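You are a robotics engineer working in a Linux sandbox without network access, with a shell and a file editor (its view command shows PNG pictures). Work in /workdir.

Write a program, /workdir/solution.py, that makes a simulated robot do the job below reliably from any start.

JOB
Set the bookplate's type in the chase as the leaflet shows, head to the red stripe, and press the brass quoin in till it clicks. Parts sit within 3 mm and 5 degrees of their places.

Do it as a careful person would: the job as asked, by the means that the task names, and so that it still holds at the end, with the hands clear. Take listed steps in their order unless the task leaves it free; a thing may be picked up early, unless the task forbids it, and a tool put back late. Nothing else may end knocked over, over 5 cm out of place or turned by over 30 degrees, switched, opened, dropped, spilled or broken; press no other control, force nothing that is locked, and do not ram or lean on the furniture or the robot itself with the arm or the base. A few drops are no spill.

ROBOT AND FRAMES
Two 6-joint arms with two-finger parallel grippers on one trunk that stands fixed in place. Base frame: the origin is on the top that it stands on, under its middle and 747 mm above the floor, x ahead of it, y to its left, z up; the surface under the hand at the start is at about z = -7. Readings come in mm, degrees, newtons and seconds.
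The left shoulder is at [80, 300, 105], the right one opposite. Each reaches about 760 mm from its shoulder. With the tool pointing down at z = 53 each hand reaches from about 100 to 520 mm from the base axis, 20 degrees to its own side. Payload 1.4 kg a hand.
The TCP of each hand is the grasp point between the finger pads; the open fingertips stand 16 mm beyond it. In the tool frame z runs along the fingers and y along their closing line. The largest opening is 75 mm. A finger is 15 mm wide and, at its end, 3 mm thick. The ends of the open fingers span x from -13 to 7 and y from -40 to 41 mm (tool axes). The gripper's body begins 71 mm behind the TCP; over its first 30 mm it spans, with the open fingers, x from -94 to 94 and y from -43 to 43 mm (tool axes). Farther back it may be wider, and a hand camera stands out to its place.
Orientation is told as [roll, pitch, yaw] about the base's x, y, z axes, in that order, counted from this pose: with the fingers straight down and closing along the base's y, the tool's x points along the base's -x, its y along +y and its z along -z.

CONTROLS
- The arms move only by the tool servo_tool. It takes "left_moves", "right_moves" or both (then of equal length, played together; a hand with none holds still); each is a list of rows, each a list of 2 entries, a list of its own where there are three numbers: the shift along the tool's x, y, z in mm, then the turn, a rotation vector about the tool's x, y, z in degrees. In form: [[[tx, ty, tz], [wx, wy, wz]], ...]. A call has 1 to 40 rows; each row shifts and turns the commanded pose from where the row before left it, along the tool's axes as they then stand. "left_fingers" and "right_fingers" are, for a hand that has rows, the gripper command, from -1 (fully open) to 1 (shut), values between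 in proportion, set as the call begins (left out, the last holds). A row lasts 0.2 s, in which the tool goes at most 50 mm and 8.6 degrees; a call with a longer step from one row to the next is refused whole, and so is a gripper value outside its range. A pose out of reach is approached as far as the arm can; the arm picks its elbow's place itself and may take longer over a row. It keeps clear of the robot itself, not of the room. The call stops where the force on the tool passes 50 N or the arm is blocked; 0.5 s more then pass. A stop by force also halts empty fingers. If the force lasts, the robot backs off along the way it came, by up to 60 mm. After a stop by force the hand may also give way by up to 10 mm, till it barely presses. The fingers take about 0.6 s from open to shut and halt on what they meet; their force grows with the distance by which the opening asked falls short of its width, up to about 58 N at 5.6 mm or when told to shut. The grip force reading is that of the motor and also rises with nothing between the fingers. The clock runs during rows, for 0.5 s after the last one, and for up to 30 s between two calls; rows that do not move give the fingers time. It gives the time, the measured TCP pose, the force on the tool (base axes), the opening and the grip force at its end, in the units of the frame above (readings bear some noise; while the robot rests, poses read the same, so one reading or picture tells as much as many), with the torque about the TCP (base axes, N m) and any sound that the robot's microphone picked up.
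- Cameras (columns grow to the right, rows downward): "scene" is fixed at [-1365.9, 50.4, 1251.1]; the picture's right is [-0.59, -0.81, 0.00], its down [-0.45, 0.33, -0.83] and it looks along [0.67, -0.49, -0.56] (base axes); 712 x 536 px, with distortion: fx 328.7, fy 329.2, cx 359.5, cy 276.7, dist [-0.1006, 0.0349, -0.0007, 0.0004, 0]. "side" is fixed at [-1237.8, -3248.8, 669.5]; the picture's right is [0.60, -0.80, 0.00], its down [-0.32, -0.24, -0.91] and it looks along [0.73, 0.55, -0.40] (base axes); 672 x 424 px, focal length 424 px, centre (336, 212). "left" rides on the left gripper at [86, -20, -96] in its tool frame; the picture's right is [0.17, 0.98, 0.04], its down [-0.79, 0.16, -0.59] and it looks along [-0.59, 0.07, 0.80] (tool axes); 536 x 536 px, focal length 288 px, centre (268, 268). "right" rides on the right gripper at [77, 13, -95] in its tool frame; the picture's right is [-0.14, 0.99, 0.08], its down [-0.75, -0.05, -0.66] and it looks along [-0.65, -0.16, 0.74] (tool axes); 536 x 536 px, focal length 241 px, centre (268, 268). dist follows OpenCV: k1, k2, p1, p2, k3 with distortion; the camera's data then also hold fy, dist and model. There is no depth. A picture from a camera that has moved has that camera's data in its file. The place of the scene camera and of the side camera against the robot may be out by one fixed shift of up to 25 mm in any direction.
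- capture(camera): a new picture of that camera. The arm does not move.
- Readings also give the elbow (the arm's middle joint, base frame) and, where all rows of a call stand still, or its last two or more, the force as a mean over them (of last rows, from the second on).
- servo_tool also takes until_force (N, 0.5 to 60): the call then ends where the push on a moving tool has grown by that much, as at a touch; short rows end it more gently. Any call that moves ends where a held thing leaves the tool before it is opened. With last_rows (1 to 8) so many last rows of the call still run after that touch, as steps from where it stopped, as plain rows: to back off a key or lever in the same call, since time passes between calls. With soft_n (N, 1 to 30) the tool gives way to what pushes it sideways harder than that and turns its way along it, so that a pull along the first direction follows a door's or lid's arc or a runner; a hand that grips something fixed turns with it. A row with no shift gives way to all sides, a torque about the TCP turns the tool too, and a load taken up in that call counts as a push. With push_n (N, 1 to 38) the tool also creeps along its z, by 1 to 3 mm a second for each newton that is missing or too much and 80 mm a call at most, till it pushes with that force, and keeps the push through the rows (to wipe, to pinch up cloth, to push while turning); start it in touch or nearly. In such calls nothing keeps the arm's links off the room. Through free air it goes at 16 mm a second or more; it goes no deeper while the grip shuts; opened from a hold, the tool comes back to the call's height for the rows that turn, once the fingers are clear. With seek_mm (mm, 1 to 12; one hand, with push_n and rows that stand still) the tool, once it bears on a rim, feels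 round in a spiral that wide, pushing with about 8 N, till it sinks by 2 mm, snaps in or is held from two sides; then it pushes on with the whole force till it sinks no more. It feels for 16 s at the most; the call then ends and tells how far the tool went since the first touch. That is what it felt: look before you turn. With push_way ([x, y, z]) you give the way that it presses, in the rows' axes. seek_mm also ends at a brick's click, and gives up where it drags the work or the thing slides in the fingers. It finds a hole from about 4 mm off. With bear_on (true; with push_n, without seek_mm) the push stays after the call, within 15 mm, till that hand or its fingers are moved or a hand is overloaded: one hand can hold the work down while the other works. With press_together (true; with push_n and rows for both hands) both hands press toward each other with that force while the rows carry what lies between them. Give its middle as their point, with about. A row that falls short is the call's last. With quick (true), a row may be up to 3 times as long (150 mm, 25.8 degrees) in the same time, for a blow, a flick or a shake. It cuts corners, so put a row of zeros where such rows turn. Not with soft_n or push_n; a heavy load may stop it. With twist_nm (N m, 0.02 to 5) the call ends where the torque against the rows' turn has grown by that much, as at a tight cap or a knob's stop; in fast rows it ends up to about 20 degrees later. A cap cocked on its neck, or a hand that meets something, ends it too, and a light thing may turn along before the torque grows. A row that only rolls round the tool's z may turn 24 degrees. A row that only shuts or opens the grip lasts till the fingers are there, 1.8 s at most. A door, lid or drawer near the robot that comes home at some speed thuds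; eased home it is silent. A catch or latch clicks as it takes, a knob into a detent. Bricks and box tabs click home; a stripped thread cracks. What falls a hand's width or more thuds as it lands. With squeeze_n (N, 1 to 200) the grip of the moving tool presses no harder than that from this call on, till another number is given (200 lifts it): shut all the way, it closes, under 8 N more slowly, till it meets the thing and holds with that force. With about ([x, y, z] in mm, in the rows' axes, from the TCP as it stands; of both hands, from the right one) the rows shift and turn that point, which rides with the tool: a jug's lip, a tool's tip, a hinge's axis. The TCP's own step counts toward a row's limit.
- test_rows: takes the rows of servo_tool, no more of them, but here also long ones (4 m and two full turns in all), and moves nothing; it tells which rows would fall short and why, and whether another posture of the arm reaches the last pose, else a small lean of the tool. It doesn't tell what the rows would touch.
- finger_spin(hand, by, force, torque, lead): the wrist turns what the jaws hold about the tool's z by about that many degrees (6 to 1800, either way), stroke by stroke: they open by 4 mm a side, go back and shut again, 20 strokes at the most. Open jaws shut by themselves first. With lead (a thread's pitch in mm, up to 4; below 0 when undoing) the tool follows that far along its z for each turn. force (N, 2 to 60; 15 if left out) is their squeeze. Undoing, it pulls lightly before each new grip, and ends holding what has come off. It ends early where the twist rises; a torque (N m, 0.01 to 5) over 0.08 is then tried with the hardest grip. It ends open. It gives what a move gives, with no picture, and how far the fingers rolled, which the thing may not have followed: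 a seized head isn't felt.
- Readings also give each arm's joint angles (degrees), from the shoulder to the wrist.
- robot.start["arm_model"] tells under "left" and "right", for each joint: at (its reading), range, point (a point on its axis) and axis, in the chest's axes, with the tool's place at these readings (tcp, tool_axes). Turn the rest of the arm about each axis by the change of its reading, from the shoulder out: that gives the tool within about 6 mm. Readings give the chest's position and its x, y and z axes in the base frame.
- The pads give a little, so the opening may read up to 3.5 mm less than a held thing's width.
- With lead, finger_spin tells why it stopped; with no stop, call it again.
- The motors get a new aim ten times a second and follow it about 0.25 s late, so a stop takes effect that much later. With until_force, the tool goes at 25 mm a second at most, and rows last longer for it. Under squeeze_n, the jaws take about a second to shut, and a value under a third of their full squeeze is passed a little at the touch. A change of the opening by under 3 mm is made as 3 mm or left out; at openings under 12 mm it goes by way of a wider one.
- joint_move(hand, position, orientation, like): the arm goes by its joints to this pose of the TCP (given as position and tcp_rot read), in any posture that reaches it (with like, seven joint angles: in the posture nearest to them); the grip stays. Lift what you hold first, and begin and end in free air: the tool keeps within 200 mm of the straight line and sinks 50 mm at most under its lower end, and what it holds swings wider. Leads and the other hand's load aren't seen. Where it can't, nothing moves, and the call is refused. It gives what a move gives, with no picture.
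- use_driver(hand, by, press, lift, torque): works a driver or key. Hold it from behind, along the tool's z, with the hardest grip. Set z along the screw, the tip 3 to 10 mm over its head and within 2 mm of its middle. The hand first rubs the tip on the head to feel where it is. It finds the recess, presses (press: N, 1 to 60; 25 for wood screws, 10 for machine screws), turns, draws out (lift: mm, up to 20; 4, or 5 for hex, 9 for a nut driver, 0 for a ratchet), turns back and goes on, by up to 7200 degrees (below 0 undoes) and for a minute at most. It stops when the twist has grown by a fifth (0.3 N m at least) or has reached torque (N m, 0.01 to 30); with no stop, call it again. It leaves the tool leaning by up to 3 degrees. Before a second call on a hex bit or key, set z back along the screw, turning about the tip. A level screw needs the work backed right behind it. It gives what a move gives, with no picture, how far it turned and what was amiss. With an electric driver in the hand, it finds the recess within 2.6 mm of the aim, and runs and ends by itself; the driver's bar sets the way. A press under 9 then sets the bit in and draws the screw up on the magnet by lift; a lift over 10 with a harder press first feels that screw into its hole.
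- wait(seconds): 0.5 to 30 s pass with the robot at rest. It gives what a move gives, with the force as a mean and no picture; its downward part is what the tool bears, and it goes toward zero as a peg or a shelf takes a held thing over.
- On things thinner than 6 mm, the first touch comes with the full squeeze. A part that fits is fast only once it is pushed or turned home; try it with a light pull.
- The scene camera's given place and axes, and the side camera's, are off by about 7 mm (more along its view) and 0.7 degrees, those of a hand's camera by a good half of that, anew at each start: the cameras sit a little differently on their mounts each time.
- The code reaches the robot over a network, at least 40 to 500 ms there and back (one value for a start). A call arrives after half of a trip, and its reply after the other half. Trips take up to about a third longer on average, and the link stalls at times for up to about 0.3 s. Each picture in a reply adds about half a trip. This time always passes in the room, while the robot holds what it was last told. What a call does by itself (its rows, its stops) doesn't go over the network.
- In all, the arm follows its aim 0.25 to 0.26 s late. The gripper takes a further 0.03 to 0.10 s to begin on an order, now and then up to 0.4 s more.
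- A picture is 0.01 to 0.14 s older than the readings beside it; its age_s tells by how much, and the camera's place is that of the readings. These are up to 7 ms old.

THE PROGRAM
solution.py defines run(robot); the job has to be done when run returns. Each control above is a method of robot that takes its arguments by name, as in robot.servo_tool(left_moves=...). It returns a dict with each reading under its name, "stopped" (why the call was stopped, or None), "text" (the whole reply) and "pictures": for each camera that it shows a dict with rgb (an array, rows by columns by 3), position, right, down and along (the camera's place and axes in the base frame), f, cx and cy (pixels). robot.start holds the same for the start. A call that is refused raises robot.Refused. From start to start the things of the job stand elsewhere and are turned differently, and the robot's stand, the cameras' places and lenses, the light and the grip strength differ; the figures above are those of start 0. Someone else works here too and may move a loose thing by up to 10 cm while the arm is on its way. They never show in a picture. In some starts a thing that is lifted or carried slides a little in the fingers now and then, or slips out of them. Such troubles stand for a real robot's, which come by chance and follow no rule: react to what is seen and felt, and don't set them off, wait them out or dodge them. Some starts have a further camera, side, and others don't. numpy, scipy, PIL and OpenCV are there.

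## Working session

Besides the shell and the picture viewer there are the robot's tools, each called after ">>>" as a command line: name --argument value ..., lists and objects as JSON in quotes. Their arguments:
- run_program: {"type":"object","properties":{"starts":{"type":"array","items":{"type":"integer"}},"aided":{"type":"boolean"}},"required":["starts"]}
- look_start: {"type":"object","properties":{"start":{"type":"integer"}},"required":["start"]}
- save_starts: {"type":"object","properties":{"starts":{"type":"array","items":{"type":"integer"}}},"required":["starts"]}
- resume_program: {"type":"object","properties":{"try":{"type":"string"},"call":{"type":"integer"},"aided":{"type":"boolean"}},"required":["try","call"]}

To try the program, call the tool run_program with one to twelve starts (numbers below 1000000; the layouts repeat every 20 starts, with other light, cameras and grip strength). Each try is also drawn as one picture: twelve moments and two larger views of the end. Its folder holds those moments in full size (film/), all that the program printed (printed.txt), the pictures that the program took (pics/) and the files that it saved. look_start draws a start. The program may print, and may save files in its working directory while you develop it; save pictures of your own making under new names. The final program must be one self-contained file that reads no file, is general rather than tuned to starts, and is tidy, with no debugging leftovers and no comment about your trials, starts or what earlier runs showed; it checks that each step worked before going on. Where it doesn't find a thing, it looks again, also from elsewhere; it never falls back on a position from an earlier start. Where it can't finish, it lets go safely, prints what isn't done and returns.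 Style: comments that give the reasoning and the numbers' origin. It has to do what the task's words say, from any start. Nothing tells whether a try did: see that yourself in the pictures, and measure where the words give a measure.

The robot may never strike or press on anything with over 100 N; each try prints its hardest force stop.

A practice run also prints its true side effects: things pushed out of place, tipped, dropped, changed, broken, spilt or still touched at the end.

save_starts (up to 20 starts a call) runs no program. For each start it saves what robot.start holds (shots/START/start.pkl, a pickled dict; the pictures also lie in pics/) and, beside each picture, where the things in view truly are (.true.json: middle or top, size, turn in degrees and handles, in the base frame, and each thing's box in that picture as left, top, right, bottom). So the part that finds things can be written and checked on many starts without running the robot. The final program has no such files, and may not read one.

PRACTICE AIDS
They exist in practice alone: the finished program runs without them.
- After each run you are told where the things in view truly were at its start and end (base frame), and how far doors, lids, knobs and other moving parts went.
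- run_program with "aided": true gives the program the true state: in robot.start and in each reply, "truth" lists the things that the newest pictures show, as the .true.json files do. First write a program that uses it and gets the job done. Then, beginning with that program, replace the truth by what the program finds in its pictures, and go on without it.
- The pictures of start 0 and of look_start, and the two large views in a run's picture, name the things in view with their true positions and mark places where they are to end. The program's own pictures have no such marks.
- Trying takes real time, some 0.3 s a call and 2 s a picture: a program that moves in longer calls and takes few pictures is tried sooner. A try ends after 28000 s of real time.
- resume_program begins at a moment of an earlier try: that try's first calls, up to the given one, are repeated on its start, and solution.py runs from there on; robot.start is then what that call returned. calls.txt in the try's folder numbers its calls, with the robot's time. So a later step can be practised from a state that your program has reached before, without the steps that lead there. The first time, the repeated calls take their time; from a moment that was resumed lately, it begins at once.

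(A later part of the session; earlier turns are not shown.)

```bash
cd /workdir && ls dev dev/src && wc -l dev/src/* && cat dev/src/90_job*
```

```text
dev:
base0.py
build.py
cal0.py
chase0.py
chases.pkl
close0.py
close4.pkl
close9.pkl
dbg.py
drop0.py
drops.py
e1.py
ed.py
exp1.py
exp2.py
exp3.py
f.py
final_a.py
final_b.py
fing0.py
fing1.py
fing2.py
fing3.py
fing4.py
glyphs.pkl
grid0.py
grid1.py
last.py
lay.py
lib.py
lint.py
mont.py
mos0.py
mounts.pkl
o.sh
out.txt
parts0.py
parts1.py
pics
probe1.py
s.sh
sheet2.py
sol_024.py
src
surv.pkl
surv.py
t1.py
t10.py
t11.py
t12.py
t13.py
t14.py
t15.py
t16.py
t17.py
t18.py
t19.py
t2.py
t20.py
t21.py
t22.py
t23.py
t24.py
t25.py
t26.py
t27.py
t28.py
t29.py
t3.py
t30.py
t31.py
t32.py
t33.py
t34.py
t35.py
t36.py
t37.py
t38.py
t39.py
t4.py
t40.py
t5.py
t6.py
t7.py
t8.py
t9.py
t_kin.py
two.sh
v.py
w.py
worlds.pkl

dev/src:
10_geometry.py
20_view.py
30_edges.py
40_hand.py
50_arm.py
60_parts.py
70_find.py
75_stock.py
80_room.py
85_plan.py
90_job.py
   187 dev/src/10_geometry.py
   195 dev/src/20_view.py
   182 dev/src/30_edges.py
   145 dev/src/40_hand.py
   192 dev/src/50_arm.py
   185 dev/src/60_parts.py
   206 dev/src/70_find.py
   217 dev/src/75_stock.py
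   162 dev/src/80_room.py
   290 dev/src/85_plan.py
   496 dev/src/90_job.py
  2457 total
# ======================================================================================
# Looking about, taking parts and putting them down
# ======================================================================================

# Postures of the left arm (mirrored for the right) from which its camera sees its half of the
# mat. The hand stays high and near its own foot, where nothing tall stands.
SURVEY = np.array([[10, -20, 100, 85, 15, 85], [20, -20, 100, 85, -15, 85], [-10, -30, 115, 85, -30, 105],
                   [-30, 5, 87, 85, 0, 10], [-35, -10, 92, 85, 0, -80], [-20, -30, 112, 85, 30, -110],
                   [0, -25, 112, 85, 0, 0]])
ASIDE = np.array([6, 0, 0, -8, 0, 6])  # a tour that is made again looks from elsewhere


def hover_for(thing):
    """How far over its grip the hand is clear of a part; a strip on its end needs more than the others."""
    return max(HOVER, 0.75 * np.ptp(thing.corners[:, 2]))


class Hands:
    """Both arms, of which one works at a time while the other is parked."""

    def __init__(self, robot):
        self.arms = [Arm(robot, side) for side in SIDE]
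        self.room = self.stock = None
        self.in_hand = self.width = self.taken_from = None  # of the held part
        self.trying, self.shunned = np.eye(4), []  # the tool pose now being worked at, and those that went wrong
        self.asides = itertools.cycle([0, ASIDE, ASIDE * [-1, 1, 1, 2, 1, -1]])

    def tour(self):
        """Each arm's views from the survey postures."""
        surveys, postures = [], np.r_[SURVEY + next(self.asides), [PARKED]]
        for arm in self.arms:
            surveys.append([])
            for posture in arm.mirrored(postures):
                arm.travel([posture], FULL_OPENING)
                surveys[-1].append(arm.snap())
        return surveys

    def survey(self):
        """Calibrate both arms on the mat's ruling, and find everything."""
        for arm in self.arms:
            arm.travel([arm.mirrored(PARKED)], FULL_OPENING)
        surveys = [views + [arm.first_view] for arm, views in zip(self.arms, self.tour())]
        calibrate(self.arms, surveys)
        views = [view for views in surveys for view in views if view.on_grid]
        self.room = Room(views, self.arm.grid)
        self.stock = Stock(views, self.room.leaflet)
        for arm, views in zip(self.arms, surveys): [keep(self, view, arm) for view in views]  #D

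    def look(self):
        view = self.arm.look()
        self.room.take_in(view)
        if self.stock.held:
            self.see_held(view)
        keep(self, view, self.arm)  #D
        return view

    def see_held(self, view):
        """Follow the part in the fingers. Between them it can slide two ways and pivot."""
        held = self.stock.held
        pose, others = self.arm.pose @ self.in_hand, self.stock.screens(but=held)
        if not self.grips():
            raise Trouble(f"the {held.kind.name} has left the fingers")
        free = abs(self.in_hand[1, :3]) < 0.7
        stayed = fit_edges([view], held.shape, pose, [0.3] * 3 + [0.5] * 3 + [0], 2, others)
        guess = search_edges([view], held.shape, pose, np.r_[8 * free, 20 * ~free], others)
        slid = fit_edges([view], held.shape, guess, np.r_[0.3 + free, 0.5 + 2 * ~free, 0], 3, others)
        # One camera judges distance poorly, so a slip counts only if it also shows across the picture.
        points = held.shape.pieces[:, 0][view.shows(carry(pose, held.shape.pieces[:, 0]))]
        pixels = norm(view.project(carry(slid.pose, points)) - view.project(carry(pose, points)))
        if slid.score > stayed.score + 0.08 or stayed.score < 0.45: say('  slip', to_vector(inv(pose) @ slid.pose).round(1), stayed.score, slid.score, pixels.mean(), self.arm.opening)  #D
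        if slid.score > stayed.score + 0.12 and pixels.sum() > 2.5 * len(pixels):
            self.in_hand = inv(self.arm.pose) @ slid.pose
        held.pose = self.arm.pose @ self.in_hand

    def grips(self):
        return -4 < self.arm.opening - self.width < 5  # the pads give a little; a part held aslant seems wider

    def look_round(self, spot, sides=3):
        """Views of a spot from several sides, as far as the arms can get there."""
        tools = np.array([flat(*spot[:2], 15, yaw) @ TOOL_DOWN @ turn(1, tilt) @ shift(z=-far)
                          for yaw in range(0, 360, 20) for tilt in (-15, 0, 15, 30, 45) for far in (90, 130, 180)])
        views, planner = [], self.planner()
        prices = np.array([planner.price(arm, tools, FULL_OPENING) + tools[:, 2, 3] / 100 for arm in self.arms])
        eyes = np.array([(tools @ arm.mount)[:, :3, 3] for arm in self.arms])
        while len(views) < sides and prices.min() < 6:
            changed = prices + [[arm is not self.arm] for arm in self.arms]
            a, t = np.unravel_index(changed.argmin(), prices.shape)
            with contextlib.suppress(NoWay):
                self.go(self.arms[a], tools[t], FULL_OPENING)
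                views.append(self.look())
            prices += 5 * np.exp(-(norm(eyes[..., :2] - eyes[a, t, :2]) / 100) ** 2)
        return views

    def search(self):
        """Look for missing parts: over the whole bench from afar, then from near, place by place."""
        stock = self.stock
        self.park()
        views = []
        for arm, own in zip(self.arms, self.tour()):
            for view in own:
                arm.locate(view)
            views += own
        stock.update(views, np.r_[BENCH.mean(0), 0], norm(np.ptp(BENCH, axis=0)) / 2)
        for spot in [*stock.lumps, *level_grid(BENCH + [[110], [0]], 200, 0).reshape(-1, 3)]:
            if not stock.missing:
                return
            if views := self.look_round(spot, 2):
                stock.update(views, spot, 160)
        raise Trouble(f"the {stock.missing[0].name} cannot be found")

    # ---------------------------------------------------------------- moving

    def planner(self, but=None):
        self.room.settle(self.stock)
        return Planner(self.arms, self.room, self.stock, self.shunned, but)

    def travel(self, posture, opening=None):
        arm, held = self.arm, self.stock.held
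        load = carry(self.in_hand, held.kind.body.pieces[::3, 0]) if held else np.zeros((0, 3))
        arm.travel(self.planner().route(arm, posture, arm.opening if opening is None else opening, load), opening)

    def park(self):
        self.travel(self.arm.mirrored(PARKED))

    def go(self, arm, pose, opening=None, above=0.0):
        """Bring a hand to a pose, or to so far above it; the other arm makes way first."""
        if arm is not self.arm:
            self.park()
            self.arm = arm
        self.trying = pose
        self.travel(arm.model.posture(raised(pose, above)), opening)

    def steer(self, point, goal, **how):
        """Move a frame that rides with the tool to a goal. Up to a degree of lean is left as it is:
        so small a turn would be lost in the wrist's play, and the fingers would then miss."""
        lean = to_vector(self.arm.pose @ point @ inv(goal))[3:5]
        if norm(lean) < 1:
            goal = shift(*goal[:3, 3]) @ from_vector([0, 0, 0, *lean, 0]) @ shift(*-goal[:3, 3]) @ goal
        self.arm.move(goal @ inv(point), **how)

    def take(self, thing, hold, width):
        """From hovering over a part: look once more on the way down, grip it and lift it."""
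        arm, stock = self.arm, self.stock
        self.steer(inv(hold), raised(thing.pose, 24))
        fit = fit_lying([self.look()], thing.shape, thing.pose, stock.screens(but=thing), reach=6)
        if fit.score < 0.3:
            raise Trouble(f"the {thing.kind.name} is no longer under the hand")
        self.steer(inv(hold), fit.pose, step=6, exact=True)
        arm.fingers(0)
        self.width, self.taken_from = width, fit.pose
        if not self.grips():
            raise Trouble(f"the fingers did not close on the {thing.kind.name}")
        # The fingers have centred and squared the part; along them it lies where it did.
        self.look()
        slip = to_vector(inv(arm.pose) @ fit.pose @ hold)
        self.in_hand = from_vector(slip * [1, 0, 1, 0, 1, 0]) @ inv(hold)
        say('took', thing.kind.name, fit.score, slip.round(1), arm.opening - width)  #D
        stock.loose.remove(thing)
        stock.held = thing
        arm.move(raised(arm.pose, HOVER))
        axis = abs(self.in_hand[1, :3]).argmax()
        roll = np.degrees(np.arcsin(self.in_hand[2, axis] * np.sign(self.in_hand[1, axis])))
        if abs(roll) > 3:  # taken aslant, it may have righted itself between the fingers, or stuck
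            view, spread = arm.look(), [0.5] * 3 + [1] * 3 + [0]
            self.in_hand = max(about_pad(turn(0, np.linspace(0, -roll, 4))) @ self.in_hand,
                               key=lambda way: fit_edges([view], thing.shape, arm.pose @ way, spread, 2).score)
            say('  roll', roll, '->', np.degrees(np.arcsin(self.in_hand[2, axis] * np.sign(self.in_hand[1, axis]))))  #D

    def clings(self, thing, risen):
        """True if the picture shows the part on either finger, rather than where the hand has left it."""
        view = self.arm.snap()
        self.arm.prepare(view)
        tool, gap = view.pose @ inv(self.arm.mount), (self.arm.opening - self.width) / 2
        along, left = (max(fit_edges([view], thing.shape, raised(tool @ shift(y=y) @ self.in_hand, z),
                                     [0.7] * 3 + [1] * 3 + [0], 2).score for y in (-gap, 0, gap)) for z in (0, -risen))
        say('  cling', thing.kind.name, along, left, risen)  #D
        return along > max(0.35, left + 0.15)

    def let_go(self, spare):
        """Open the fingers by so much beyond the part, and lift the hand off it. A light part can cling to a finger.
        That is looked for while it is still between the chase's walls; it is then stood down and stripped off."""
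        arm, thing, self.stock.held = self.arm, self.stock.held, None
        arm.fingers(self.width + spare, slack=14)
        down = arm.pose
        for deeper in (4, 6, 8):
            arm.move(raised(down, 9), step=4)
            if not self.clings(thing, (arm.pose - down)[2, 3]):
                break
            print(f"The {thing.kind.name} clings to a finger and is stripped off.")
            arm.move(raised(down, -deeper), step=4, slack=14)
        arm.move(raised(down, hover_for(thing) - 4), step=8)

    def put_down(self, poses, extra=0.0):
        """Set the held part on the mat, at the cheapest of these poses (each at an `extra` price),
        and leaning a little if the hand finds that easier."""
        arm, thing, poses, leans = self.arm, self.stock.held, np.array(poses), np.array([0, -7, 7, -15, 15])
        tools = poses @ inv(self.in_hand) @ about_pad(turn(1, leans))[:, None]
        tools[..., 2, 3] = -(tools[..., 2, :3] @ carry(self.in_hand, thing.shape.pieces[:, 0]).T).min(-1)
        prices = self.planner().price(arm, raised(tools, 3), self.width + 10) + extra
        prices += abs(leans[:, None]) * lean_price(thing.kind, poses)
        best = cheapest(prices, f"put the {thing.kind.name} down")
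        say('put', prices[best], best)  #D
        pose, tool = poses[best[1]], tools[best]
        self.go(arm, tool, above=HOVER)
        if self.stock.strangers(self.look(), pose[:3, 3], thing.kind.size[0] / 2 + 25):
            raise Trouble(f"something lies where the {thing.kind.name} was to go")
        arm.move(raised(tool, 6))
        arm.move(raised(tool, -1), step=3, slack=12)
        thing.pose = pose
        self.stock.loose.append(thing)
        self.let_go(10)

    def put_aside(self):
        """Lay the held part on a free spot nearby, upright if the grip allows."""
        kind = self.stock.held.kind
        stops = self.planner().stops(kind, kind.stands())
        self.put_down(stops, norm(stops[:, :3, 3] - self.arm.pose[:3, 3]) / 300 - 2 * stops[:, 2, 2])

    def shove(self, thing, hold, stop):
        self.arm.move(thing.pose @ hold, step=6, exact=True)
        self.stock.loose.remove(thing)
        self.arm.move(stop @ hold, step=5)
        self.arm.move(raised(stop @ hold, HOVER))
        self.stock.update(self.look_round(stop[:3, 3], 2), stop[:3, 3], 120)

    def plan(self, things, goals, by_mat):
        """The next step for the first of these parts that has one."""
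        for thing in things[:-1]:
            with contextlib.suppress(NoWay):
                return self.planner(but=thing).next_step(thing, goals, by_mat)
        return self.planner(but=things[-1]).next_step(things[-1], goals, by_mat)

    def bring_on(self, things, goals, by_mat=False):
        """Take one of these parts a step toward the goal poses. True if it is now held as it has to be set."""
        step = self.plan(things, goals, by_mat)
        if step.price > 2:  # perhaps only because little has been seen of the room there
            self.look_round(step.thing.middle, 2)
            step = self.plan(things, goals, by_mat)
        thing, before = step.thing, step.thing.pose
        self.go(step.arm, before @ step.hold, step.opening, above=hover_for(thing))
        view = self.look()
        self.stock.see_loose(view, thing)
        if not self.stock.see_head([view], thing):
            self.stock.see_head(self.look_round(thing.middle), thing)
            thing.lead += 0.1  # more looks would tell no more
            return False
        if self.stock.strangers(view, thing.middle, 100) or max(apart(before, thing.pose)) > 6:
            return False  # things lie otherwise than the plan had them
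        if not step.opening:
            self.shove(thing, step.hold, step.stop)
            return False
        self.take(thing, step.hold, step.width)
        if step.stop is not None:
            self.put_down([step.stop])
        return step.stop is None

    def back_off(self):
        """After a trouble: get the hand into free air, and empty."""
        arm, stock = self.arm, self.stock
        if stock.held and not self.grips():
            stock.held = None
        low = HOVER + 12 - carry(arm.pose, PAD)[2]
        if low > 10 and not stock.held:
            arm.fingers(arm.opening + 6, slack=30)
        arm.lift(max(low, 12))
        if stock.held:
            self.put_aside()


# ======================================================================================
# Setting the forme
# ======================================================================================

DIPS = {"reglet": (4, 0), "bar": (4, 10), "quoin": (6, 0)}  # the tilt and roll with which the long parts enter


class Job(Hands):
    PATIENCE = 14  # troubles that are put up with

    def near_place(self, slot, x, y, z, tilt=0.0, roll=0.0):
        """A part's pose at an offset from its place. `tilt` lowers its left end, `roll` its foot side."""
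        return self.stock.chase.pose @ shift(*slot.place + [x, y, z]) @ turn(1, -tilt) @ turn(0, roll)

    def guide(self, slot, *offset, step=3.0, slack=14.0, exact=False):
        """Bring the held part to an offset from its place."""
        self.steer(self.in_hand, self.near_place(slot, *offset), step=step, slack=slack, exact=exact)

    def check(self, slot):
        """Look where the held part is, as an offset from its place."""
        self.stock.see_chase(self.look())
        say('  at', self.stock.offset(slot, self.stock.held.pose).round(1), 'lag', (self.arm.lag @ self.stock.chase.pose[:3, :3]).round(1))  #D
        return self.stock.offset(slot, self.stock.held.pose)

    def line_up(self, slot, x, y, z, tilt=0.0, roll=0.0, within=3.0):
        for _ in range(3):
            self.guide(slot, x, y, z, tilt, roll, step=6, exact=within < 2)
            if norm((self.check(slot)[:3] - [x, y, z]) * [1, 1, 0.5]) < within:
                return

    def set_block(self, slot, x, y, top, wall):
        """Down beside its neighbour and then against it. A line's last block has no room for that on
        the floor, so it meets its neighbour above the wall and slides down along it."""
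        level = wall + 4 if slot.closes_line else 3
        self.line_up(slot, x, y, top)
        self.guide(slot, x, y, level, step=5)
        self.guide(slot, -3.5, y, level)
        self.guide(slot, -2.5, y, -3)

    def dip_in(self, slot, y, wall):
        """A long part has a millimetre to spare at each end, less than the arm can be sure of. So it dips
        its left end in, feels the left wall with it, and comes down level along that."""
        tilt, roll = DIPS[slot.kind.name]
        level = wall + slot.kind.size[1] / 2 * np.sin(np.radians(roll))
        self.guide(slot, 3, y, level + 0.5, tilt, roll)
        self.guide(slot, -3.5, y, level + 0.5, tilt, roll)
        self.guide(slot, -3, y, level - 4, 0, roll)
        self.check(slot)  #D

    def set_strip(self, slot, y, top, wall):
        """Above the walls a strip first sweeps the line before it to the head. Then it backs off, since
        a finger needs 3 to 5 mm there. The bar has only 5.5 mm to the shoulders: it enters leaning
        back, which keeps the finger off the type, and then slides down along them."""
        self.line_up(slot, 0, y, top)
        self.guide(slot, 0, y, wall + 4, step=5)
        self.guide(slot, 0, 3, wall + 4, step=2)
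        for other in self.stock.filled:
            other.thing.pose = self.stock.chase.pose @ shift(*other.place)
        tilt, roll = DIPS[slot.kind.name]
        y = -3.2 if roll else -7
        self.guide(slot, 0, y, wall + 4)
        self.line_up(slot, 3, y, wall + 9, tilt, roll, within=1.8)
        self.dip_in(slot, y, wall)
        self.guide(slot, -2, -7.5, wall - 3, 0, roll)
        self.guide(slot, -1, -7.5, wall - 5)
        self.guide(slot, -1, -7, -3)

    def set_quoin(self, slot, top, wall):
        """Its tapered foot finds the way between bar and wall. It is then pressed harder and harder,
        by aiming deeper and deeper, till it is heard. The soft arm makes nearly 2 N of each mm, so 40 N at most."""
        y = (self.stock.offset(self.stock.slots[-2])[1] - 1.5) / 2  # the middle of the pocket, which is 1.5 mm wider
        self.arm.heard = ""
        self.line_up(slot, 3, y, top, *DIPS["quoin"], within=1.2)
        self.dip_in(slot, y, wall)
        self.guide(slot, -1, y, 2)
        for depth in (5, 10, 15, 20, 24):
            _, _, z, _, tilt, _ = self.check(slot)
            if depth > 10 and (z > wall - 3 or (z > 3 and abs(tilt) > 5)):
                break  # it rides on an edge, and more force would not help
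            self.guide(slot, -0.5, y, z - depth, step=2, slack=32)
            say('  press', depth, self.arm.robot.last[self.arm.side + '_ft_force'], 'snap' in self.arm.heard)  #D
            if "snap" in self.arm.heard or "click" in self.arm.heard:
                return self.guide(slot, -0.5, y, -2)
        raise Trouble("the quoin did not click")

    def set_in(self, slot):
        stock, kind = self.stock, slot.kind
        wall, top = stock.chase.rim - stock.chase.floor, stock.chase.type_top - stock.chase.floor + 5
        beside = [other for other in stock.filled if other.line == slot.line]
        ahead = [other for other in stock.filled if other.line == slot.line - 1]
        # It comes down 4 mm from its neighbour, and 8 mm from the line before, where a finger needs room.
        x = 4 + (stock.extent(beside)[1][0] - slot.place[0] + kind.size[0] / 2 if beside else -1)
        y = -8 + (stock.extent(ahead)[0][1] - slot.place[1] - kind.size[1] / 2 if ahead else 0)
        self.go(self.arm, stock.chase.pose @ shift(*slot.place + [x, y, 0]) @ inv(self.in_hand), above=top + 12)
        self.check(slot)
        if kind.ink:
            self.set_block(slot, x, y, top, wall)
        elif kind.name == "quoin":
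            self.set_quoin(slot, top, wall)
        else:
            self.set_strip(slot, y + 3, top, wall)
        x, y, z, _, _, yaw = self.check(slot)
        if z > wall / 2:
            raise Trouble(f"the {kind.name} did not go down")
        slot.thing = stock.held
        slot.thing.pose = stock.chase.pose @ flat(*slot.place + [x, y, 0], yaw)
        self.let_go(3.5 if kind.name == "bar" else 5.5)
        self.see_forme(slot)

    def see_forme(self, slot):
        """Look at the slot's line, and at the one before if that may have been pushed."""
        first = slot.line - (not slot.kind.ink)
        if astray := self.stock.see_set([self.look()], [other for other in self.stock.filled if other.line >= first]):
            raise Trouble(f"the {astray[0].kind.name} does not stand as it was set")

    def push_home(self, slot):
        """Push a strip toward the head with the shut fingers. They lean back so that their ends
        touch first, low down, where the push cannot tip it over."""
        stock = self.stock
        slot.pushes += 1
        x, y = stock.offset(slot)[:2]
        spot = slot.place + [x, -slot.kind.size[1] / 2 - 2.8, min(9, 0.6 * slot.kind.size[1])]
        turns, planner = pushing_turns([13, 7, 0]), self.planner()
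        tools = stock.chase.pose @ shift(*spot + [0, y - 4, 0]) @ turns
        prices = np.array([planner.price(arm, tools, 0, in_chase=True) + 0.5 * (arm is not self.arm) for arm in self.arms])
        a, t = cheapest(prices - 15 * turns[:, 1, 2], f"push the {slot.kind.name} home")
        say('push', slot.kind.name, self.arms[a].side, t, prices.min())  #D

        def tips_to(y, z, step=12.0):
            self.steer(shift(*PAD), stock.chase.pose @ shift(*spot + [0, y, z]) @ turns[t] @ shift(*PAD), step=step)

        self.go(self.arms[a], tools[t], 0, above=40)
        stock.see_chase(self.look())
        tips_to(y - 4, 22)
        stock.see_chase(self.look())
        tips_to(y - 4, 0, step=5)
        tips_to(3, 0, step=2)
        self.look(); say('  pushed', (self.arm.lag @ stock.chase.pose[:3, :3]).round(1), (inv(stock.chase.pose) @ self.arm.pose @ shift(*PAD))[:3, 3] - spot)  #D
        slot.thing.pose = stock.chase.pose @ shift(*slot.place + [x, 0, 0])
        tips_to(-4, 0, step=4)
        tips_to(-4, 42)
        self.arm.fingers(50)
        self.see_forme(slot)

    def advance(self):
        """Do the next thing that the state of the forme calls for. False once nothing is left."""
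        stock = self.stock
        empty = [slot for slot in stock.slots if not slot.thing]
        if not empty:
            return False
        index = stock.slots.index(empty[0])
        slot, before = empty[0], stock.slots[index - 1]
        for later in stock.slots[index:]:
            if later.thing:  # set after a part that has since gone astray, so it has to come out again
                stock.loose.append(later.thing)
                later.thing = None
        in_the_way = [thing for thing in stock.loose if stock.chase.covers(thing.middle)]
        goals = [self.near_place(slot, 0, 0, 0), self.near_place(slot, 3, -5, 0, *DIPS.get(slot.kind.name, ()))]
        if stock.missing:
            self.search()
        elif in_the_way:
            self.bring_on(sorted(in_the_way, key=lambda thing: -thing.middle[2]), goals, by_mat=True)
        elif before.kind.name in ("reglet", "bar") and stock.offset(before)[1] < -1.2 - 0.4 * before.pushes:
            self.push_home(before)  # a gap that outlasts the pushing is more likely an error of sight
        else:
            things = [thing for thing in stock.loose if thing.kind is slot.kind]
            if self.bring_on(sorted(things, key=lambda thing: -thing.score), goals):
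                self.set_in(slot)
        return True

    def recover(self, trouble):
        spot = getattr(trouble, "spot", None)
        spot = (carry(self.arm.pose, PAD) if spot is None else spot) * [1, 1, 0]
        self.shunned.append(self.trying)
        self.back_off()
        self.stock.update(self.look_round(spot), spot, 160)

    def inspect(self):
        """Measure the locked forme from two sides, and tell what is not within 3 mm and 5 degrees of its place."""
        stock = self.stock
        astray = stock.see_set(self.look_round(stock.chase.pose[:3, 3], 2), stock.slots)
        for slot in stock.slots:
            offset = stock.offset(slot)
            if slot in astray or norm(offset[:3]) > 3 or norm(offset[3:]) > 5:
                print(f"Not done: the {slot.kind.name} in line {slot.line + 1} does not seem to be at its place.")

    def work(self):
        troubles, upset, steps = 0, None, collections.Counter()
        while True:
            try:
                if not self.stock:
                    self.survey()
                elif upset:
                    self.recover(upset)
                elif not self.advance():
                    self.inspect()
                    return self.park()
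                upset = None
                steps[len(self.stock.filled)] += 1
                if steps[len(self.stock.filled)] % 10 == 0:  # no part needs so many
                    raise Trouble("the work makes no headway")
            except MISHAPS as trouble:
                say('Trouble', repr(trouble), [f.name for f in traceback.extract_tb(trouble.__traceback__)][1:])  #D
                troubles, upset = troubles + 1, trouble
                if troubles > 10: raise  #D
                if troubles > self.PATIENCE:
                    raise
                print(f"Looking again, because {trouble}.")

    def give_up(self, trouble):
        """Empty the hand and draw it back, as far as that can still be done, and tell what is left."""
        left = [slot.kind.name for slot in self.stock.slots if not slot.thing] if self.stock else sum(FORME, [])
        print(f"Not done, because {trouble}. Still to be set: {', '.join(left) or 'nothing'}.")
        if self.stock:
            for action in (self.back_off, lambda: self.stock.held and self.put_down([self.taken_from]), self.park):
                with contextlib.suppress(*MISHAPS):
                    action()


def run(robot):
    robot = Spy(robot)  #D
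    job = Job(robot)
    try:
        job.work()
    except MISHAPS as trouble:
        job.give_up(trouble)
```

```bash
cd /workdir && cat dev/src/75_stock* && cat dev/o.sh dev/s.sh dev/dbg.py dev/lib.py dev/w.py
```

```text
# ======================================================================================
# Keeping track of what is where
# ======================================================================================

def nearest_way(pose, other):
    """The pose or its half turn, whichever is nearer to the other."""
    return min(pose, pose @ turn(2, 180), key=lambda way: apart(way, other)[1])


class Slot:
    """A place in the forme (its middle on the floor, in the chase's axes) and the part that is set there."""

    def __init__(self, kind, line, place, closes_line):
        self.kind, self.line, self.place, self.closes_line = kind, line, np.array(place), closes_line
        self.thing, self.pushes = None, 0


class Stock:
    """The chase and the parts as last seen: loose, held, or set in their slots."""

    def __init__(self, views, leaflet):
        self.chase, self.leaflet = find_chase(views), leaflet
        self.kinds = make_kinds(self.chase.scale)
        # The spare letters vary in size by themselves.
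        self.letters = [self.kinds[name] for name in BLOCKS]
        self.letters += [make_block(name, size * self.chase.scale) for name in "FP" for size in (0.9, 1.1)]
        self.slots, self.loose, self.held = [], [], None
        self.lumps = []  # where something wooden lies that could not be read
        self.spares = []  # those of them that were there at first, when no part was missing
        y = self.chase.head
        for line, names in enumerate(FORME):
            sizes = np.array([self.kinds[name].size for name in names])
            xs = np.cumsum(sizes[:, 0]) - sizes[:, 0] / 2 - sizes[:, 0].sum() / 2
            self.slots += [Slot(self.kinds[name], line, [x, y - sizes[0, 1] / 2, self.chase.floor], x == xs[-1])
                           for name, x in zip(names, xs)]
            y -= sizes[0, 1]
        self.add_new(views, BENCH)
        self.spares = [] if self.missing else list(self.lumps)

    @property
    def filled(self):
        return [slot for slot in self.slots if slot.thing]

    @property
    def lying(self):
        return self.loose + [slot.thing for slot in self.filled]

    @property
    def missing(self):
        """The kinds of which fewer are known than the forme needs."""
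        known = collections.Counter(thing.kind for thing in self.lying + [self.held] if thing)
        return list(collections.Counter(slot.kind for slot in self.slots) - known)

    def screens(self, but=None):
        """What may hide something else from a camera."""
        return [(thing.shape, thing.pose) for thing in self.lying + [self.chase, self.held] if thing not in (but, None)]

    def is_new(self, point, margin=4.0):
        """True if nothing known takes up this point."""
        local, boxes = carry(inv(self.chase.pose), point), self.chase.shape.boxes
        in_chase = ((local > boxes[:, 0]) & (local < boxes[:, 1])).all(1).any()
        return not (in_chase or self.leaflet.hides(point)) and all(thing.distance_to(point) > margin for thing in self.lying)

    def offset(self, slot, pose=None):
        """Shift and turn of a pose (or of the slot's part) from the slot's place, in the chase's axes."""
        local = shift(*-slot.place) @ inv(self.chase.pose) @ (slot.thing.pose if pose is None else pose)
        return to_vector(nearest_way(local, np.eye(4)) if slot.kind.either_way else local)

    def extent(self, slots):
        """The corners of the set parts' common bounds, in the chase's axes."""
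        points = carry(inv(self.chase.pose), np.concatenate([slot.thing.corners for slot in slots]))
        return points.min(0), points.max(0)

    # ---------------------------------------------------------------- close to where it was

    def see_loose(self, view, thing):
        kind, others = thing.kind, self.screens(but=thing)
        upright = bool(kind.ink) and thing.pose[2, 2] > 0.999
        if upright:
            found = read_block(view, self.letters, thing.middle, 15, thing.pose[2, 3], others)
        else:
            found = best_way([view], kind, refit_lying([view], kind.body, thing.pose, 10, 8, others).pose, others)
        say('see', kind.name, view.on_grid, to_vector(inv(thing.pose) @ found.pose).round(1), found.score)  #D
        if found.score < 0.48 or found.kind is not kind:
            self.loose.remove(thing)
            raise Trouble(f"the {kind.name} is not where it was")
        thing.pose = nearest_way(found.pose, thing.pose) if upright or kind.either_way else found.pose
        self.lumps = [spot for spot in self.lumps if self.is_new(spot, 12)]

    def see_head(self, views, thing):
        """Tell a letter's head from its foot; False while that is in doubt. Those of the S differ by only
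        0.4 mm at the serifs, less than a pixel, so all near views have a say. One gives about 0.04, +- 0.02."""
        if thing.kind.either_way or thing.pose[2, 2] < 0.999:
            return True
        others = self.screens(but=thing)
        for view, half in itertools.product(views, (0, 1)):
            fit = refit_lying([view], thing.shape, thing.pose @ turn(2, 180 * half), 3, 0, others)
            thing.lead += (-1) ** half * (fit.score + face_match(view, thing.kind, fit.pose, others))
        if thing.kind.name in "SX": say('  lead', thing.kind.name, round(thing.lead, 3) * 100)  #D
        if thing.lead < 0:
            thing.pose, thing.lead = thing.pose @ turn(2, 180), -thing.lead
        return thing.lead > 0.03

    def strangers(self, view, spot, radius):
        """Note wooden things near a spot that were not known. True if there are any."""
        spots = [other for other in patches([view], around(spot, radius + 40), warmth, self.screens())
                 if norm((other - spot)[:2]) < radius and self.is_new(other, 12)
                 and all(norm(other - lump) > 25 for lump in self.lumps)]
        if spots: say('strangers', spots)  #D
        self.lumps += spots
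        return bool(spots)

    def move_chase(self, pose):
        for slot in self.filled:
            slot.thing.pose = pose @ inv(self.chase.pose) @ slot.thing.pose
        self.chase.pose = pose

    def see_chase(self, view):
        chase, others = self.chase, self.screens(but=self.chase)
        guess = flat(*chase.pose[:2, 3], 0, yaw_of(chase.pose))
        guess = search_edges([view], chase.shape, guess, np.array([10, 10, 0, 0, 0, 4]), others)
        fit = fit_edges([view], chase.shape, guess, [3, 3, 1, 0.4, 0.4, 2, 0], others=others)
        if apart(chase.pose, fit.pose)[0] > 1.2 or fit.score < 0.5 or not view.on_grid: say('  chase', view.on_grid, to_vector(inv(chase.pose) @ fit.pose).round(1), fit.score)  #D
        if fit.score < 0.35:
            raise Trouble("the chase is not where it was")
        self.move_chase(fit.pose)

    def see_set(self, views, slots):
        """Fit the chase and these slots' parts anew, view by view, since the views' own places differ by a
        millimetre or so. Gives the slots whose parts some view misses and none bears out."""
        best, bar = {}, self.slots[-2]
        for view in views:
            self.see_chase(view)
            for slot in slots[::-1]:
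                thing, others = slot.thing, self.screens(but=slot.thing)
                # A neighbour's edges can pass for a part's own. So a long step has to fit clearly better,
                # and there has to be room for it, which the bar takes away.
                near, far = (refit_lying([view], thing.shape, thing.pose, [3, mm, 0], 4, others) for mm in (2, 9))
                has_room = not bar.thing or slot is bar
                fit = far if has_room and far.score > near.score + 0.08 else near
                # In poor light a letter's edges fade, yet it can still be read.
                score = max(fit.score, face_match(view, thing.kind, fit.pose) - 0.2 if thing.kind.ink else 0)
                if fit.count > (0.15 if score > 0.3 else 0.25) * len(thing.shape.pieces) and score > best.get(slot, -1):
                    best[slot] = score
                    if score > 0.3:
                        thing.pose = fit.pose
        say('  forme', ' '.join('%s %.1f %.1f %.0f (%.1f)' % (s.kind.name, *self.offset(s)[[0, 1, 5]], best.get(s, 0)) for s in slots if s.thing))  #D
        return [slot for slot, score in best.items() if score <= 0.3]

    # ---------------------------------------------------------------- anywhere in an area

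    def is_gone(self, views, thing, shape):
        fit = fit_lying(views, shape, thing.pose, self.screens(but=thing), reach=3)
        return fit.count > 0.3 * len(shape.pieces) and fit.score < 0.35

    def update(self, views, spot, radius):
        """Bring everything round a spot up to date."""
        chase, area = self.chase, np.clip(around(spot, radius), *BENCH)
        if chase.covers(spot, radius) and self.is_gone(views, chase, chase.shape):
            self.move_chase(find_chase(views, around(chase.pose[:, 3], 260), [chase.scale]).pose)
        gone = [thing for thing in self.loose if norm(thing.middle - spot) < radius
                and self.is_gone(best_views(views, thing.corners, 3), thing, thing.kind.body)]
        say('gone', [thing.kind.name for thing in gone])  #D
        self.loose = [thing for thing in self.loose if thing not in gone]
        at_chase = best_views(views, carry(chase.pose, chase.shape.pieces[:, 0]), 3) if chase.covers(spot, 100) else []
        for slot in self.see_set(at_chase[::-1], self.filled):
            slot.thing = None
        self.add_new(views, area, at_chase)
        for slot, thing in itertools.product(self.slots, self.loose):
            # So near its place, a part will be squared up by those that are set after it.
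            wanted = not slot.thing and thing.kind is slot.kind
            if wanted and (abs(self.offset(slot, thing.pose)) < [5, 16, 3, 5, 5, 10]).all():
                self.loose.remove(thing)
                slot.thing = thing

    def add_new(self, views, area, at_chase=()):
        """Read the upright blocks that are not known yet, then look for whatever is still missing:
        on the mat, and in the views `at_chase` also in, on and against the chase."""
        spots = patches(views, area, warmth, self.screens())
        self.read(views, spots)
        if any(kind.ink for kind in self.missing):
            self.read(views, patches(views, area, contrast, self.screens()))
        for kind in sorted(self.missing, key=lambda kind: bool(kind.ink)):
            areas = [around(spot, 50) for spot in spots if self.is_new(spot, 12)] if kind.ink else [area]
            self.seek(views, kind, areas, at_chase)
        self.lumps = [spot for spot in self.lumps if (np.clip(spot[:2], *area) != spot[:2]).any()]
        self.lumps += [spot for spot in spots if self.is_new(spot, 12)]
        say('stock', self.chase.scale, ' '.join('%s:%.2f%s' % (b.kind.name, b.score, '' if b.pose[2, 2] > .99 else b.pose[2, :3].round(1)) for b in self.loose if b.score < .8 or b.pose[2, 2] < .99), 'missing', [k.name for k in self.missing], 'lumps', len(self.lumps))  #D

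    def read(self, views, spots):
        reads = [read_block(view, self.letters, spot, 20) for spot in spots if self.is_new(spot)
                 for view in best_views(views, spot + corners(*centred(36, 36, 8)), 2)]
        for block in sorted(reads, key=lambda block: -block.score):
            if block.score > 0.72 and self.is_new(block.middle, 6) and not self.chase.covers(block.middle):
                self.loose.append(block)

    def seek(self, views, kind, areas, at_chase):
        """Look for a part that lies any way up."""
        chase, known = self.chase, (self.screens(), self.is_new)
        found = [thing for area in areas for thing in find_level(views, kind, area, 0.0, *known)
                 if not kind.ink or all(norm(thing.middle - spot) > 18 for spot in self.spares)]
        for floor in (chase.floor, chase.rim, chase.type_top) if at_chase else ():
            found += find_level(at_chase, kind, around(chase.pose[:, 3], 170), floor, *known)
            for thing in find_leaning(at_chase, kind, around(chase.pose[:, 3], 199), floor, *known):
                found.append(Thing(kind, thing.pose, thing.score - 0.1))  # so free a fit scores that much more by chance
        for view, slot in itertools.product(at_chase, self.slots):
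            if kind.ink and slot.kind is kind and not slot.thing:  # among its neighbours only its letter stands out
                block = read_block(view, [kind], carry(chase.pose, slot.place), 8, chase.floor, self.screens())
                found += [Thing(kind, block.pose, block.score - 0.1)] if self.is_new(block.middle) else []
        for thing in found:
            # Wood and brass are mostly warmer than what is round them; the bar is as grey as the mat.
            outward = thing.corners - thing.middle
            inner, outer = (hue_at(views, thing.middle + share * outward) for share in (0.3, [2, 2, 0]))
            thing.score += np.clip(0.3 * (inner - outer).sum() - 0.04, -0.05, 0.05) * (-1 if kind.name == "bar" else 1)
        self.loose += sorted((thing for thing in found if thing.score > 0.5), key=lambda thing: thing.score)[-1:]


#!/bin/bash
# o.sh start [pattern]
d=$(ls -d /workdir/runs/*_start$1 | tail -1)
grep -E "${2:-.}" $d/out.txt | sed 's/  */ /g; s/\[ /[/g; s/ \]/]/g; s/-0\. /0 /g; s/\([0-9]\)\. /\1 /g' | cut -c1-220
#!/bin/bash
for s in "$@"; do echo "== $s click $(/workdir/dev/o.sh $s 'press.*True' | wc -l)"; /workdir/dev/o.sh $s 'Trouble|shove|leant' | sed "s/Trouble Trouble//; s/'//g; s/; the commanded pose is now the measured one//" | cut -c1-190; done
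import pickle,time,traceback
np.set_printoptions(precision=2,suppress=True,linewidth=200)
_OUT=open('out.txt','w');_T=[0.];_N=[0];_PICS=[]
def say(*a): print('%3d %5.0f'%(_N[0],_T[0]),*[np.round(x,2) if isinstance(x,(float,np.floating)) else x for x in a],file=_OUT,flush=True)
class Spy:
    def __init__(s,r): s.r=r;s.start=r.start;s.Refused=r.Refused;s.last=r.start
    def __getattr__(s,n):
        def f(**k):
            _N[0]+=1;o=getattr(s.r,n)(**k);_T[0]=o.get('time',_T[0])
            if n!='capture': s.last=o
            if o.get('truth'): s.truth=o['truth']
            return o
        return f
def overlay(view,items,name):
    z=2;im=cv2.resize(view.rgb[...,::-1],None,fx=z,fy=z,interpolation=cv2.INTER_CUBIC)
    for k,(sh,pose) in enumerate(items):
        P=visible_pieces(view,sh,pose,[it for j,it in enumerate(items) if j!=k])
        for a,b in zip(view.project(carry(pose,P[:,0]-.4*P[:,1])),view.project(carry(pose,P[:,0]+.4*P[:,1]))):
            cv2.line(im,tuple(np.int32(((a+.5)*z-.5)*16)),tuple(np.int32(((b+.5)*z-.5)*16)),(0,255,0),1,cv2.LINE_AA,4)
    cv2.imwrite('v%03d%s.jpg'%(_N[0],name),im[::-1,::-1],[1,88])
_LAST=[None];_KF=open('looks.pkl','wb')
def keep(job,view,arm):
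    K=job.stock;items=[('chase',K.chase.pose)]+[(t.kind.name,t.pose) for t in K.lying]
    pickle.dump(dict(n=_N[0],side=arm.side,pose=view.pose,mount=arm.mount,opening=view.opening,on_grid=view.on_grid,tint=view.tint,f=view.focal,c=view.centre,scale=K.chase.scale,items=items,lumps=list(K.lumps),values=arm.model.values,grid=arm.grid,joints=view.joints,
        held=(K.held.kind.name,K.held.pose) if K.held else None,png=cv2.imencode('.png',view.rgb)[1]),_KF);_KF.flush()
import glob as _g, pickle, json, time, sys
for _f in sorted(_g.glob('/workdir/dev/src/*.py')): exec(compile(open(_f).read(),_f,'exec'))
def say(*a): pass
def keep(*a): pass
np.set_printoptions(precision=2,suppress=True,linewidth=170)
def read_pose(r,h):
    a=r[h+'_tcp_rot'];return shift(*r[h+'_position'])@turn(2,a[2])@turn(1,a[1])@turn(0,a[0])@TOOL_DOWN
def draw(view,items,z=2,box=None):
    im=cv2.resize(view.rgb[...,::-1],None,fx=z,fy=z,interpolation=cv2.INTER_CUBIC)
    for k,(sh,pose) in enumerate(items):
        P=visible_pieces(view,sh,pose,[it for j,it in enumerate(items) if j!=k])
        for a,b in zip(view.project(carry(pose,P[:,0]-.5*P[:,1])),view.project(carry(pose,P[:,0]+.5*P[:,1]))):
            cv2.line(im,tuple(np.int32(((a+.5)*z-.5)*16)),tuple(np.int32(((b+.5)*z-.5)*16)),(0,255,0),1,cv2.LINE_AA,4)
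    if box is not None:
        c,r=box;c=np.clip(np.int32(c),r,536-r);im=im[(c[1]-r)*z:(c[1]+r)*z,(c[0]-r)*z:(c[0]+r)*z]
    return im[::-1,::-1].copy()
def sheet(ims,cols,name='m',labels=None):
    ims=[i.copy() for i in ims]
    if labels:
        for i,l in zip(ims,labels): cv2.putText(i,str(l),(3,14),0,.45,(0,0,0),3);cv2.putText(i,str(l),(3,14),0,.45,(0,255,255),1)
    H=max(i.shape[0] for i in ims);W=max(i.shape[1] for i in ims)
    ims=[cv2.copyMakeBorder(i,0,H-i.shape[0],0,W-i.shape[1],0) for i in ims]
    while len(ims)%cols: ims.append(ims[0]*0)
    cv2.imwrite('/workdir/pics/'+name+'.png',np.vstack([np.hstack(ims[i:i+cols]) for i in range(0,len(ims),cols)]))
def truth(s,run='010'):
    T={}
    for e in pickle.load(open(f'/workdir/runs/{run}_start{s}/log.pkl','rb')):
        t=e['truth'];t=t['things'] if isinstance(t,dict) else t
        for x in t or []:
            if x['centre'][2]>-50 and not any(k[0]==x['name'] and norm(np.array(k[1])-x['centre'])<5 for k in T): T[x['name'],tuple(x['centre'])]=x
    return list(T.values())
def mosaic(V,z=20,res=1.5,box=(-50,700,-560,660)):
    X,Y=np.meshgrid(np.arange(box[1],box[0],-res),np.arange(box[3],box[2],-res),indexing='ij');P=np.dstack([X,Y,0*X+z]);best=np.zeros(X.shape);out=np.zeros(X.shape+(3,),np.uint8)
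    for v in V:
        w=v.shows(P)*v.eye[2]/norm(P-v.eye)**3;m=w>best;out[m]=sample(v.rgb,v.project(P))[m];best[m]=w[m]
    return out[...,::-1].copy(),lambda p:(int((box[3]-p[1])/res),int((box[1]-p[0])/res))
def draw_truth(im,f,T):
    for t in T:
        if 'size' in t:
            c=carry(flat(*t['centre'],t['yaw']),np.array([[1,1,0],[1,-1,0],[-1,-1,0],[-1,1,0]])*t['size']/2);cv2.polylines(im,[np.array([f(p) for p in c])],True,(0,255,0),1)
class Fake: pass
def survey(s,run='010'):
    L=pickle.load(open(f'/workdir/runs/{run}_start{s}/log.pkl','rb'));R=Fake();R.start=dict(L[0]['r']);R.start['pictures']={e['h']:e['pic'] for e in (L[0],L[2])}
    arms=[Arm(R,h) for h in SIDE];S=[]
    for a in arms:
        V=[]
        for e in L:
            if e['h']==a.side and e['r'][a.side+'_opening']>70: a.take(e['r']);V.append(a.as_view(e['pic']))
        S.append(V)
    calibrate(arms,S);return arms,S
STARTS=(101,102,103,104,106,110,112,115,116,117)
def bundle(make,P0,inst,spread,its=6,psd=3.):
    "inst: list of dict(views,pose,scale); fits shared params"
    K=list(P0);p=dict(P0);k=len(K);spread=np.maximum(spread,1e-4)
    for it in range(its):
        sh=make(p);H=np.zeros((k,k));G=np.zeros(k);dP=[]
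        for n in K:
            q=dict(p);q[n]+=1e-5;dP.append(make(q).pieces[:,0]-sh.pieces[:,0])
        for c in inst:
            f=fit_edges(c['views'],sh.scaled(c['scale']),c['pose'],spread,reach=5 if it<2 else 3);c['pose']=f.pose;c['scale']*=f.size;c['fit']=f
            T=c['pose']@np.diag([c['scale']]*3+[1]);M=np.diag(np.r_[np.zeros(k),1/spread**2]);b=np.zeros(k+7)
            if 's0' in c: M[-1,-1]+=1/.0015**2;b[-1]-=(c['scale']/c['s0']-1)/.0015**2
            for v in c['views']:
                P=visible_pieces(v,sh,T)
                if not len(P): continue
                idx=[np.argmin(norm((sh.pieces-x).reshape(-1,15))) for x in P]
                m,nr,off,cl=edge_candidates(v,P,T,4);w=cl*np.exp(-.5*(off/(1.8 if it<2 else .7))**2);w/=w.sum(1,keepdims=True)+.25
                r=(w*off).sum(1)/(w.sum(1)+1e-9);w=w.sum(1)/.5**2
                J=np.array([((v.project(carry(T,P[:,0]+d[idx]))-m)*nr).sum(1)*1e5 for d in dP]+[((v.project(carry(T@from_vector(u*1e-5),P[:,0]*(1+u[6]*1e-5)))-m)*nr).sum(1)*1e5 for u in np.eye(7)]).T
                M+=(J.T*w)@J;b+=J.T@(w*r)
            X=M[:k,k:]@inv(M[k:,k:]);H+=M[:k,:k]-X@M[k:,:k];G+=b[:k]-X@b[k:]
        pr=np.full(k,1/psd**2);d=np.linalg.solve(H+np.diag(pr),G-pr*np.array([p[n]-P0[n] for n in K]))
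        for n,x in zip(K,d):p[n]+=x
    print({n:round(float(x),2) for n,x in p.items()},np.array([c['fit'].score for c in inst]));return p
def wide(views,sh,pose,r=15,a=3):
    P=[(v,visible_pieces(v,sh,pose)) for v in views];D=np.array(list(itertools.product(np.arange(-r,r+1.),np.arange(-r,r+1.),[0])));best=(-9e9,)
    F=[edge_field(v.rgb,1.,.04) for v in views]
    for y in np.arange(-a,a+1.):
        T=shift(*pose[:3,3])@turn(2,y)@shift(*-pose[:3,3])@pose;sc=0
        for (v,p),f in zip(P,F):
            if not len(p): continue
            m=carry(T,p[:,0]);t=v.project(carry(T,p[:,0]+p[:,1]))-v.project(m);an=2*np.arctan2(t[:,0],-t[:,1]);sc=sc+(sample(f,v.project(m+D[:,None]))*np.c_[np.cos(an),np.sin(an)]).sum((1,2))
        if np.max(sc)>best[0]: best=(np.max(sc),shift(*D[np.argmax(sc)])@T)
    return best[1]
def looks(s,run=None):
    f=open(sorted(_g.glob(f'/workdir/runs/{run or "*"}_start{s}/looks.pkl'))[-1],'rb');L=[]
    while 1:
        try:L.append(pickle.load(f))
        except Exception: return L
def as_view(e,lines=False):
    v=View.__new__(View);v.rgb=cv2.imdecode(e['png'],1);v.focal=e['f'];v.centre=e['c'];v.size=np.array([536,536]);v.pose=e['pose'];v.tint=e['tint'];v.on_grid=e['on_grid'];v.opening=e['opening']
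    v.open_sight=sight_past_hand(v,e['mount'],e['opening'])
    if lines: v.pieces,v.piece_hues=line_pieces(v.rgb)
    return v
@functools.cache
def shapes(scale): return {'chase':Chase(scale=scale).shape,**{n:k.shape for n,k in make_kinds(scale).items()}}
def items_of(e): return [(shapes(e['scale'])[n],p) for n,p in e['items']+([e['held']] if e['held'] else [])]
def restore(s,call=None,run=None,carve=True):
    "a Job with arms, room, stock as at a call of a debug run"
    L=[e for e in looks(s,run) if call is None or e['n']<=call];J=Job.__new__(Job);J.arms=[];J.shunned=[]
    for side in SIDE:
        e=[x for x in L if x['side']==side][-1];a=Arm.__new__(Arm);a.side=side;a.model=ArmModel(side);a.model.values=e['values'];a.mount=e['mount'];a.grid=e['grid'];a.joints=e['joints'];a.fix=np.eye(4);a.aim=a.read=forward(side,a.joints);a.opening=e['opening'];J.arms.append(a)
    e=L[-1];J.arm=J.arms[e['side']=='right'];J.room=None
    if carve:
        J.room=Room([as_view(x,True) for x in L[:18] if x['on_grid']],e['grid'])
        for x in L[18:]:
            if x['on_grid'] and not any(max(np.divide(apart(x['pose'],p),(60,20)))<1 for p in J.room.cameras): J.room.take_in(as_view(x,True))
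    fc,an=globals()['find_chase'],Stock.add_new
    globals()['find_chase']=lambda v:Chase(e['items'][0][1],e['scale']);Stock.add_new=lambda *a:None
    K=J.stock=Stock([],J.room and J.room.leaflet);globals()['find_chase']=fc;Stock.add_new=an;K.lumps=e['lumps']
    for n,p in e['items'][1:]:
        t=Thing(K.kinds[n],p,.9);sl=[x for x in K.slots if not x.thing and x.kind is t.kind and (abs(K.offset(x,p))<[8,14,4,9,9,15]).all()]
        if sl: sl[0].thing=t
        else: K.loose.append(t)
    J.L=L;return J
def loose(J,name): return [t for t in J.stock.loose if t.kind.name==name][0]

def true0(s):
    T={}
    for f in _g.glob(f'/workdir/shots/{s}/pics/*.true.json'):
        t=json.load(open(f));t=t['things'] if isinstance(t,dict) else t
        for x in t: T[x['name'],tuple(x['centre'])]=x
    return list(T.values())
# w.py start[:run] name cols radius zoom calls...  : crops round a named thing
from lib import *
import os
if os.path.exists('/workdir/pics/m.png'): os.remove('/workdir/pics/m.png')
cols,r,z=map(int,sys.argv[1:4]);IM=[];N=[]
for a in sys.argv[4:]:
    if '/' in a: s,name=a.split('/');L=looks(*s.split(':'));continue
    n,_,m=a.rstrip('o').partition('@');e=min(L,key=lambda e:abs(e['n']-int(n)));v=as_view(e);f=min(L,key=lambda e:abs(e['n']-int(m or n)))
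    P=[p for k,p in f['items']+([f['held']] if f['held'] else []) if k==name];tool=v.pose@inv(e['mount'])
    c=v.project(min((carry(p,[0,0,10]) for p in P),key=lambda p:norm(p-tool[:3,3])) if P else carry(tool,[0,0,40]))
    IM.append(draw(v,items_of(f) if 'o' in a else [],z,(c,r)));N.append(e['n'])
sheet(IM,cols,labels=N)
```

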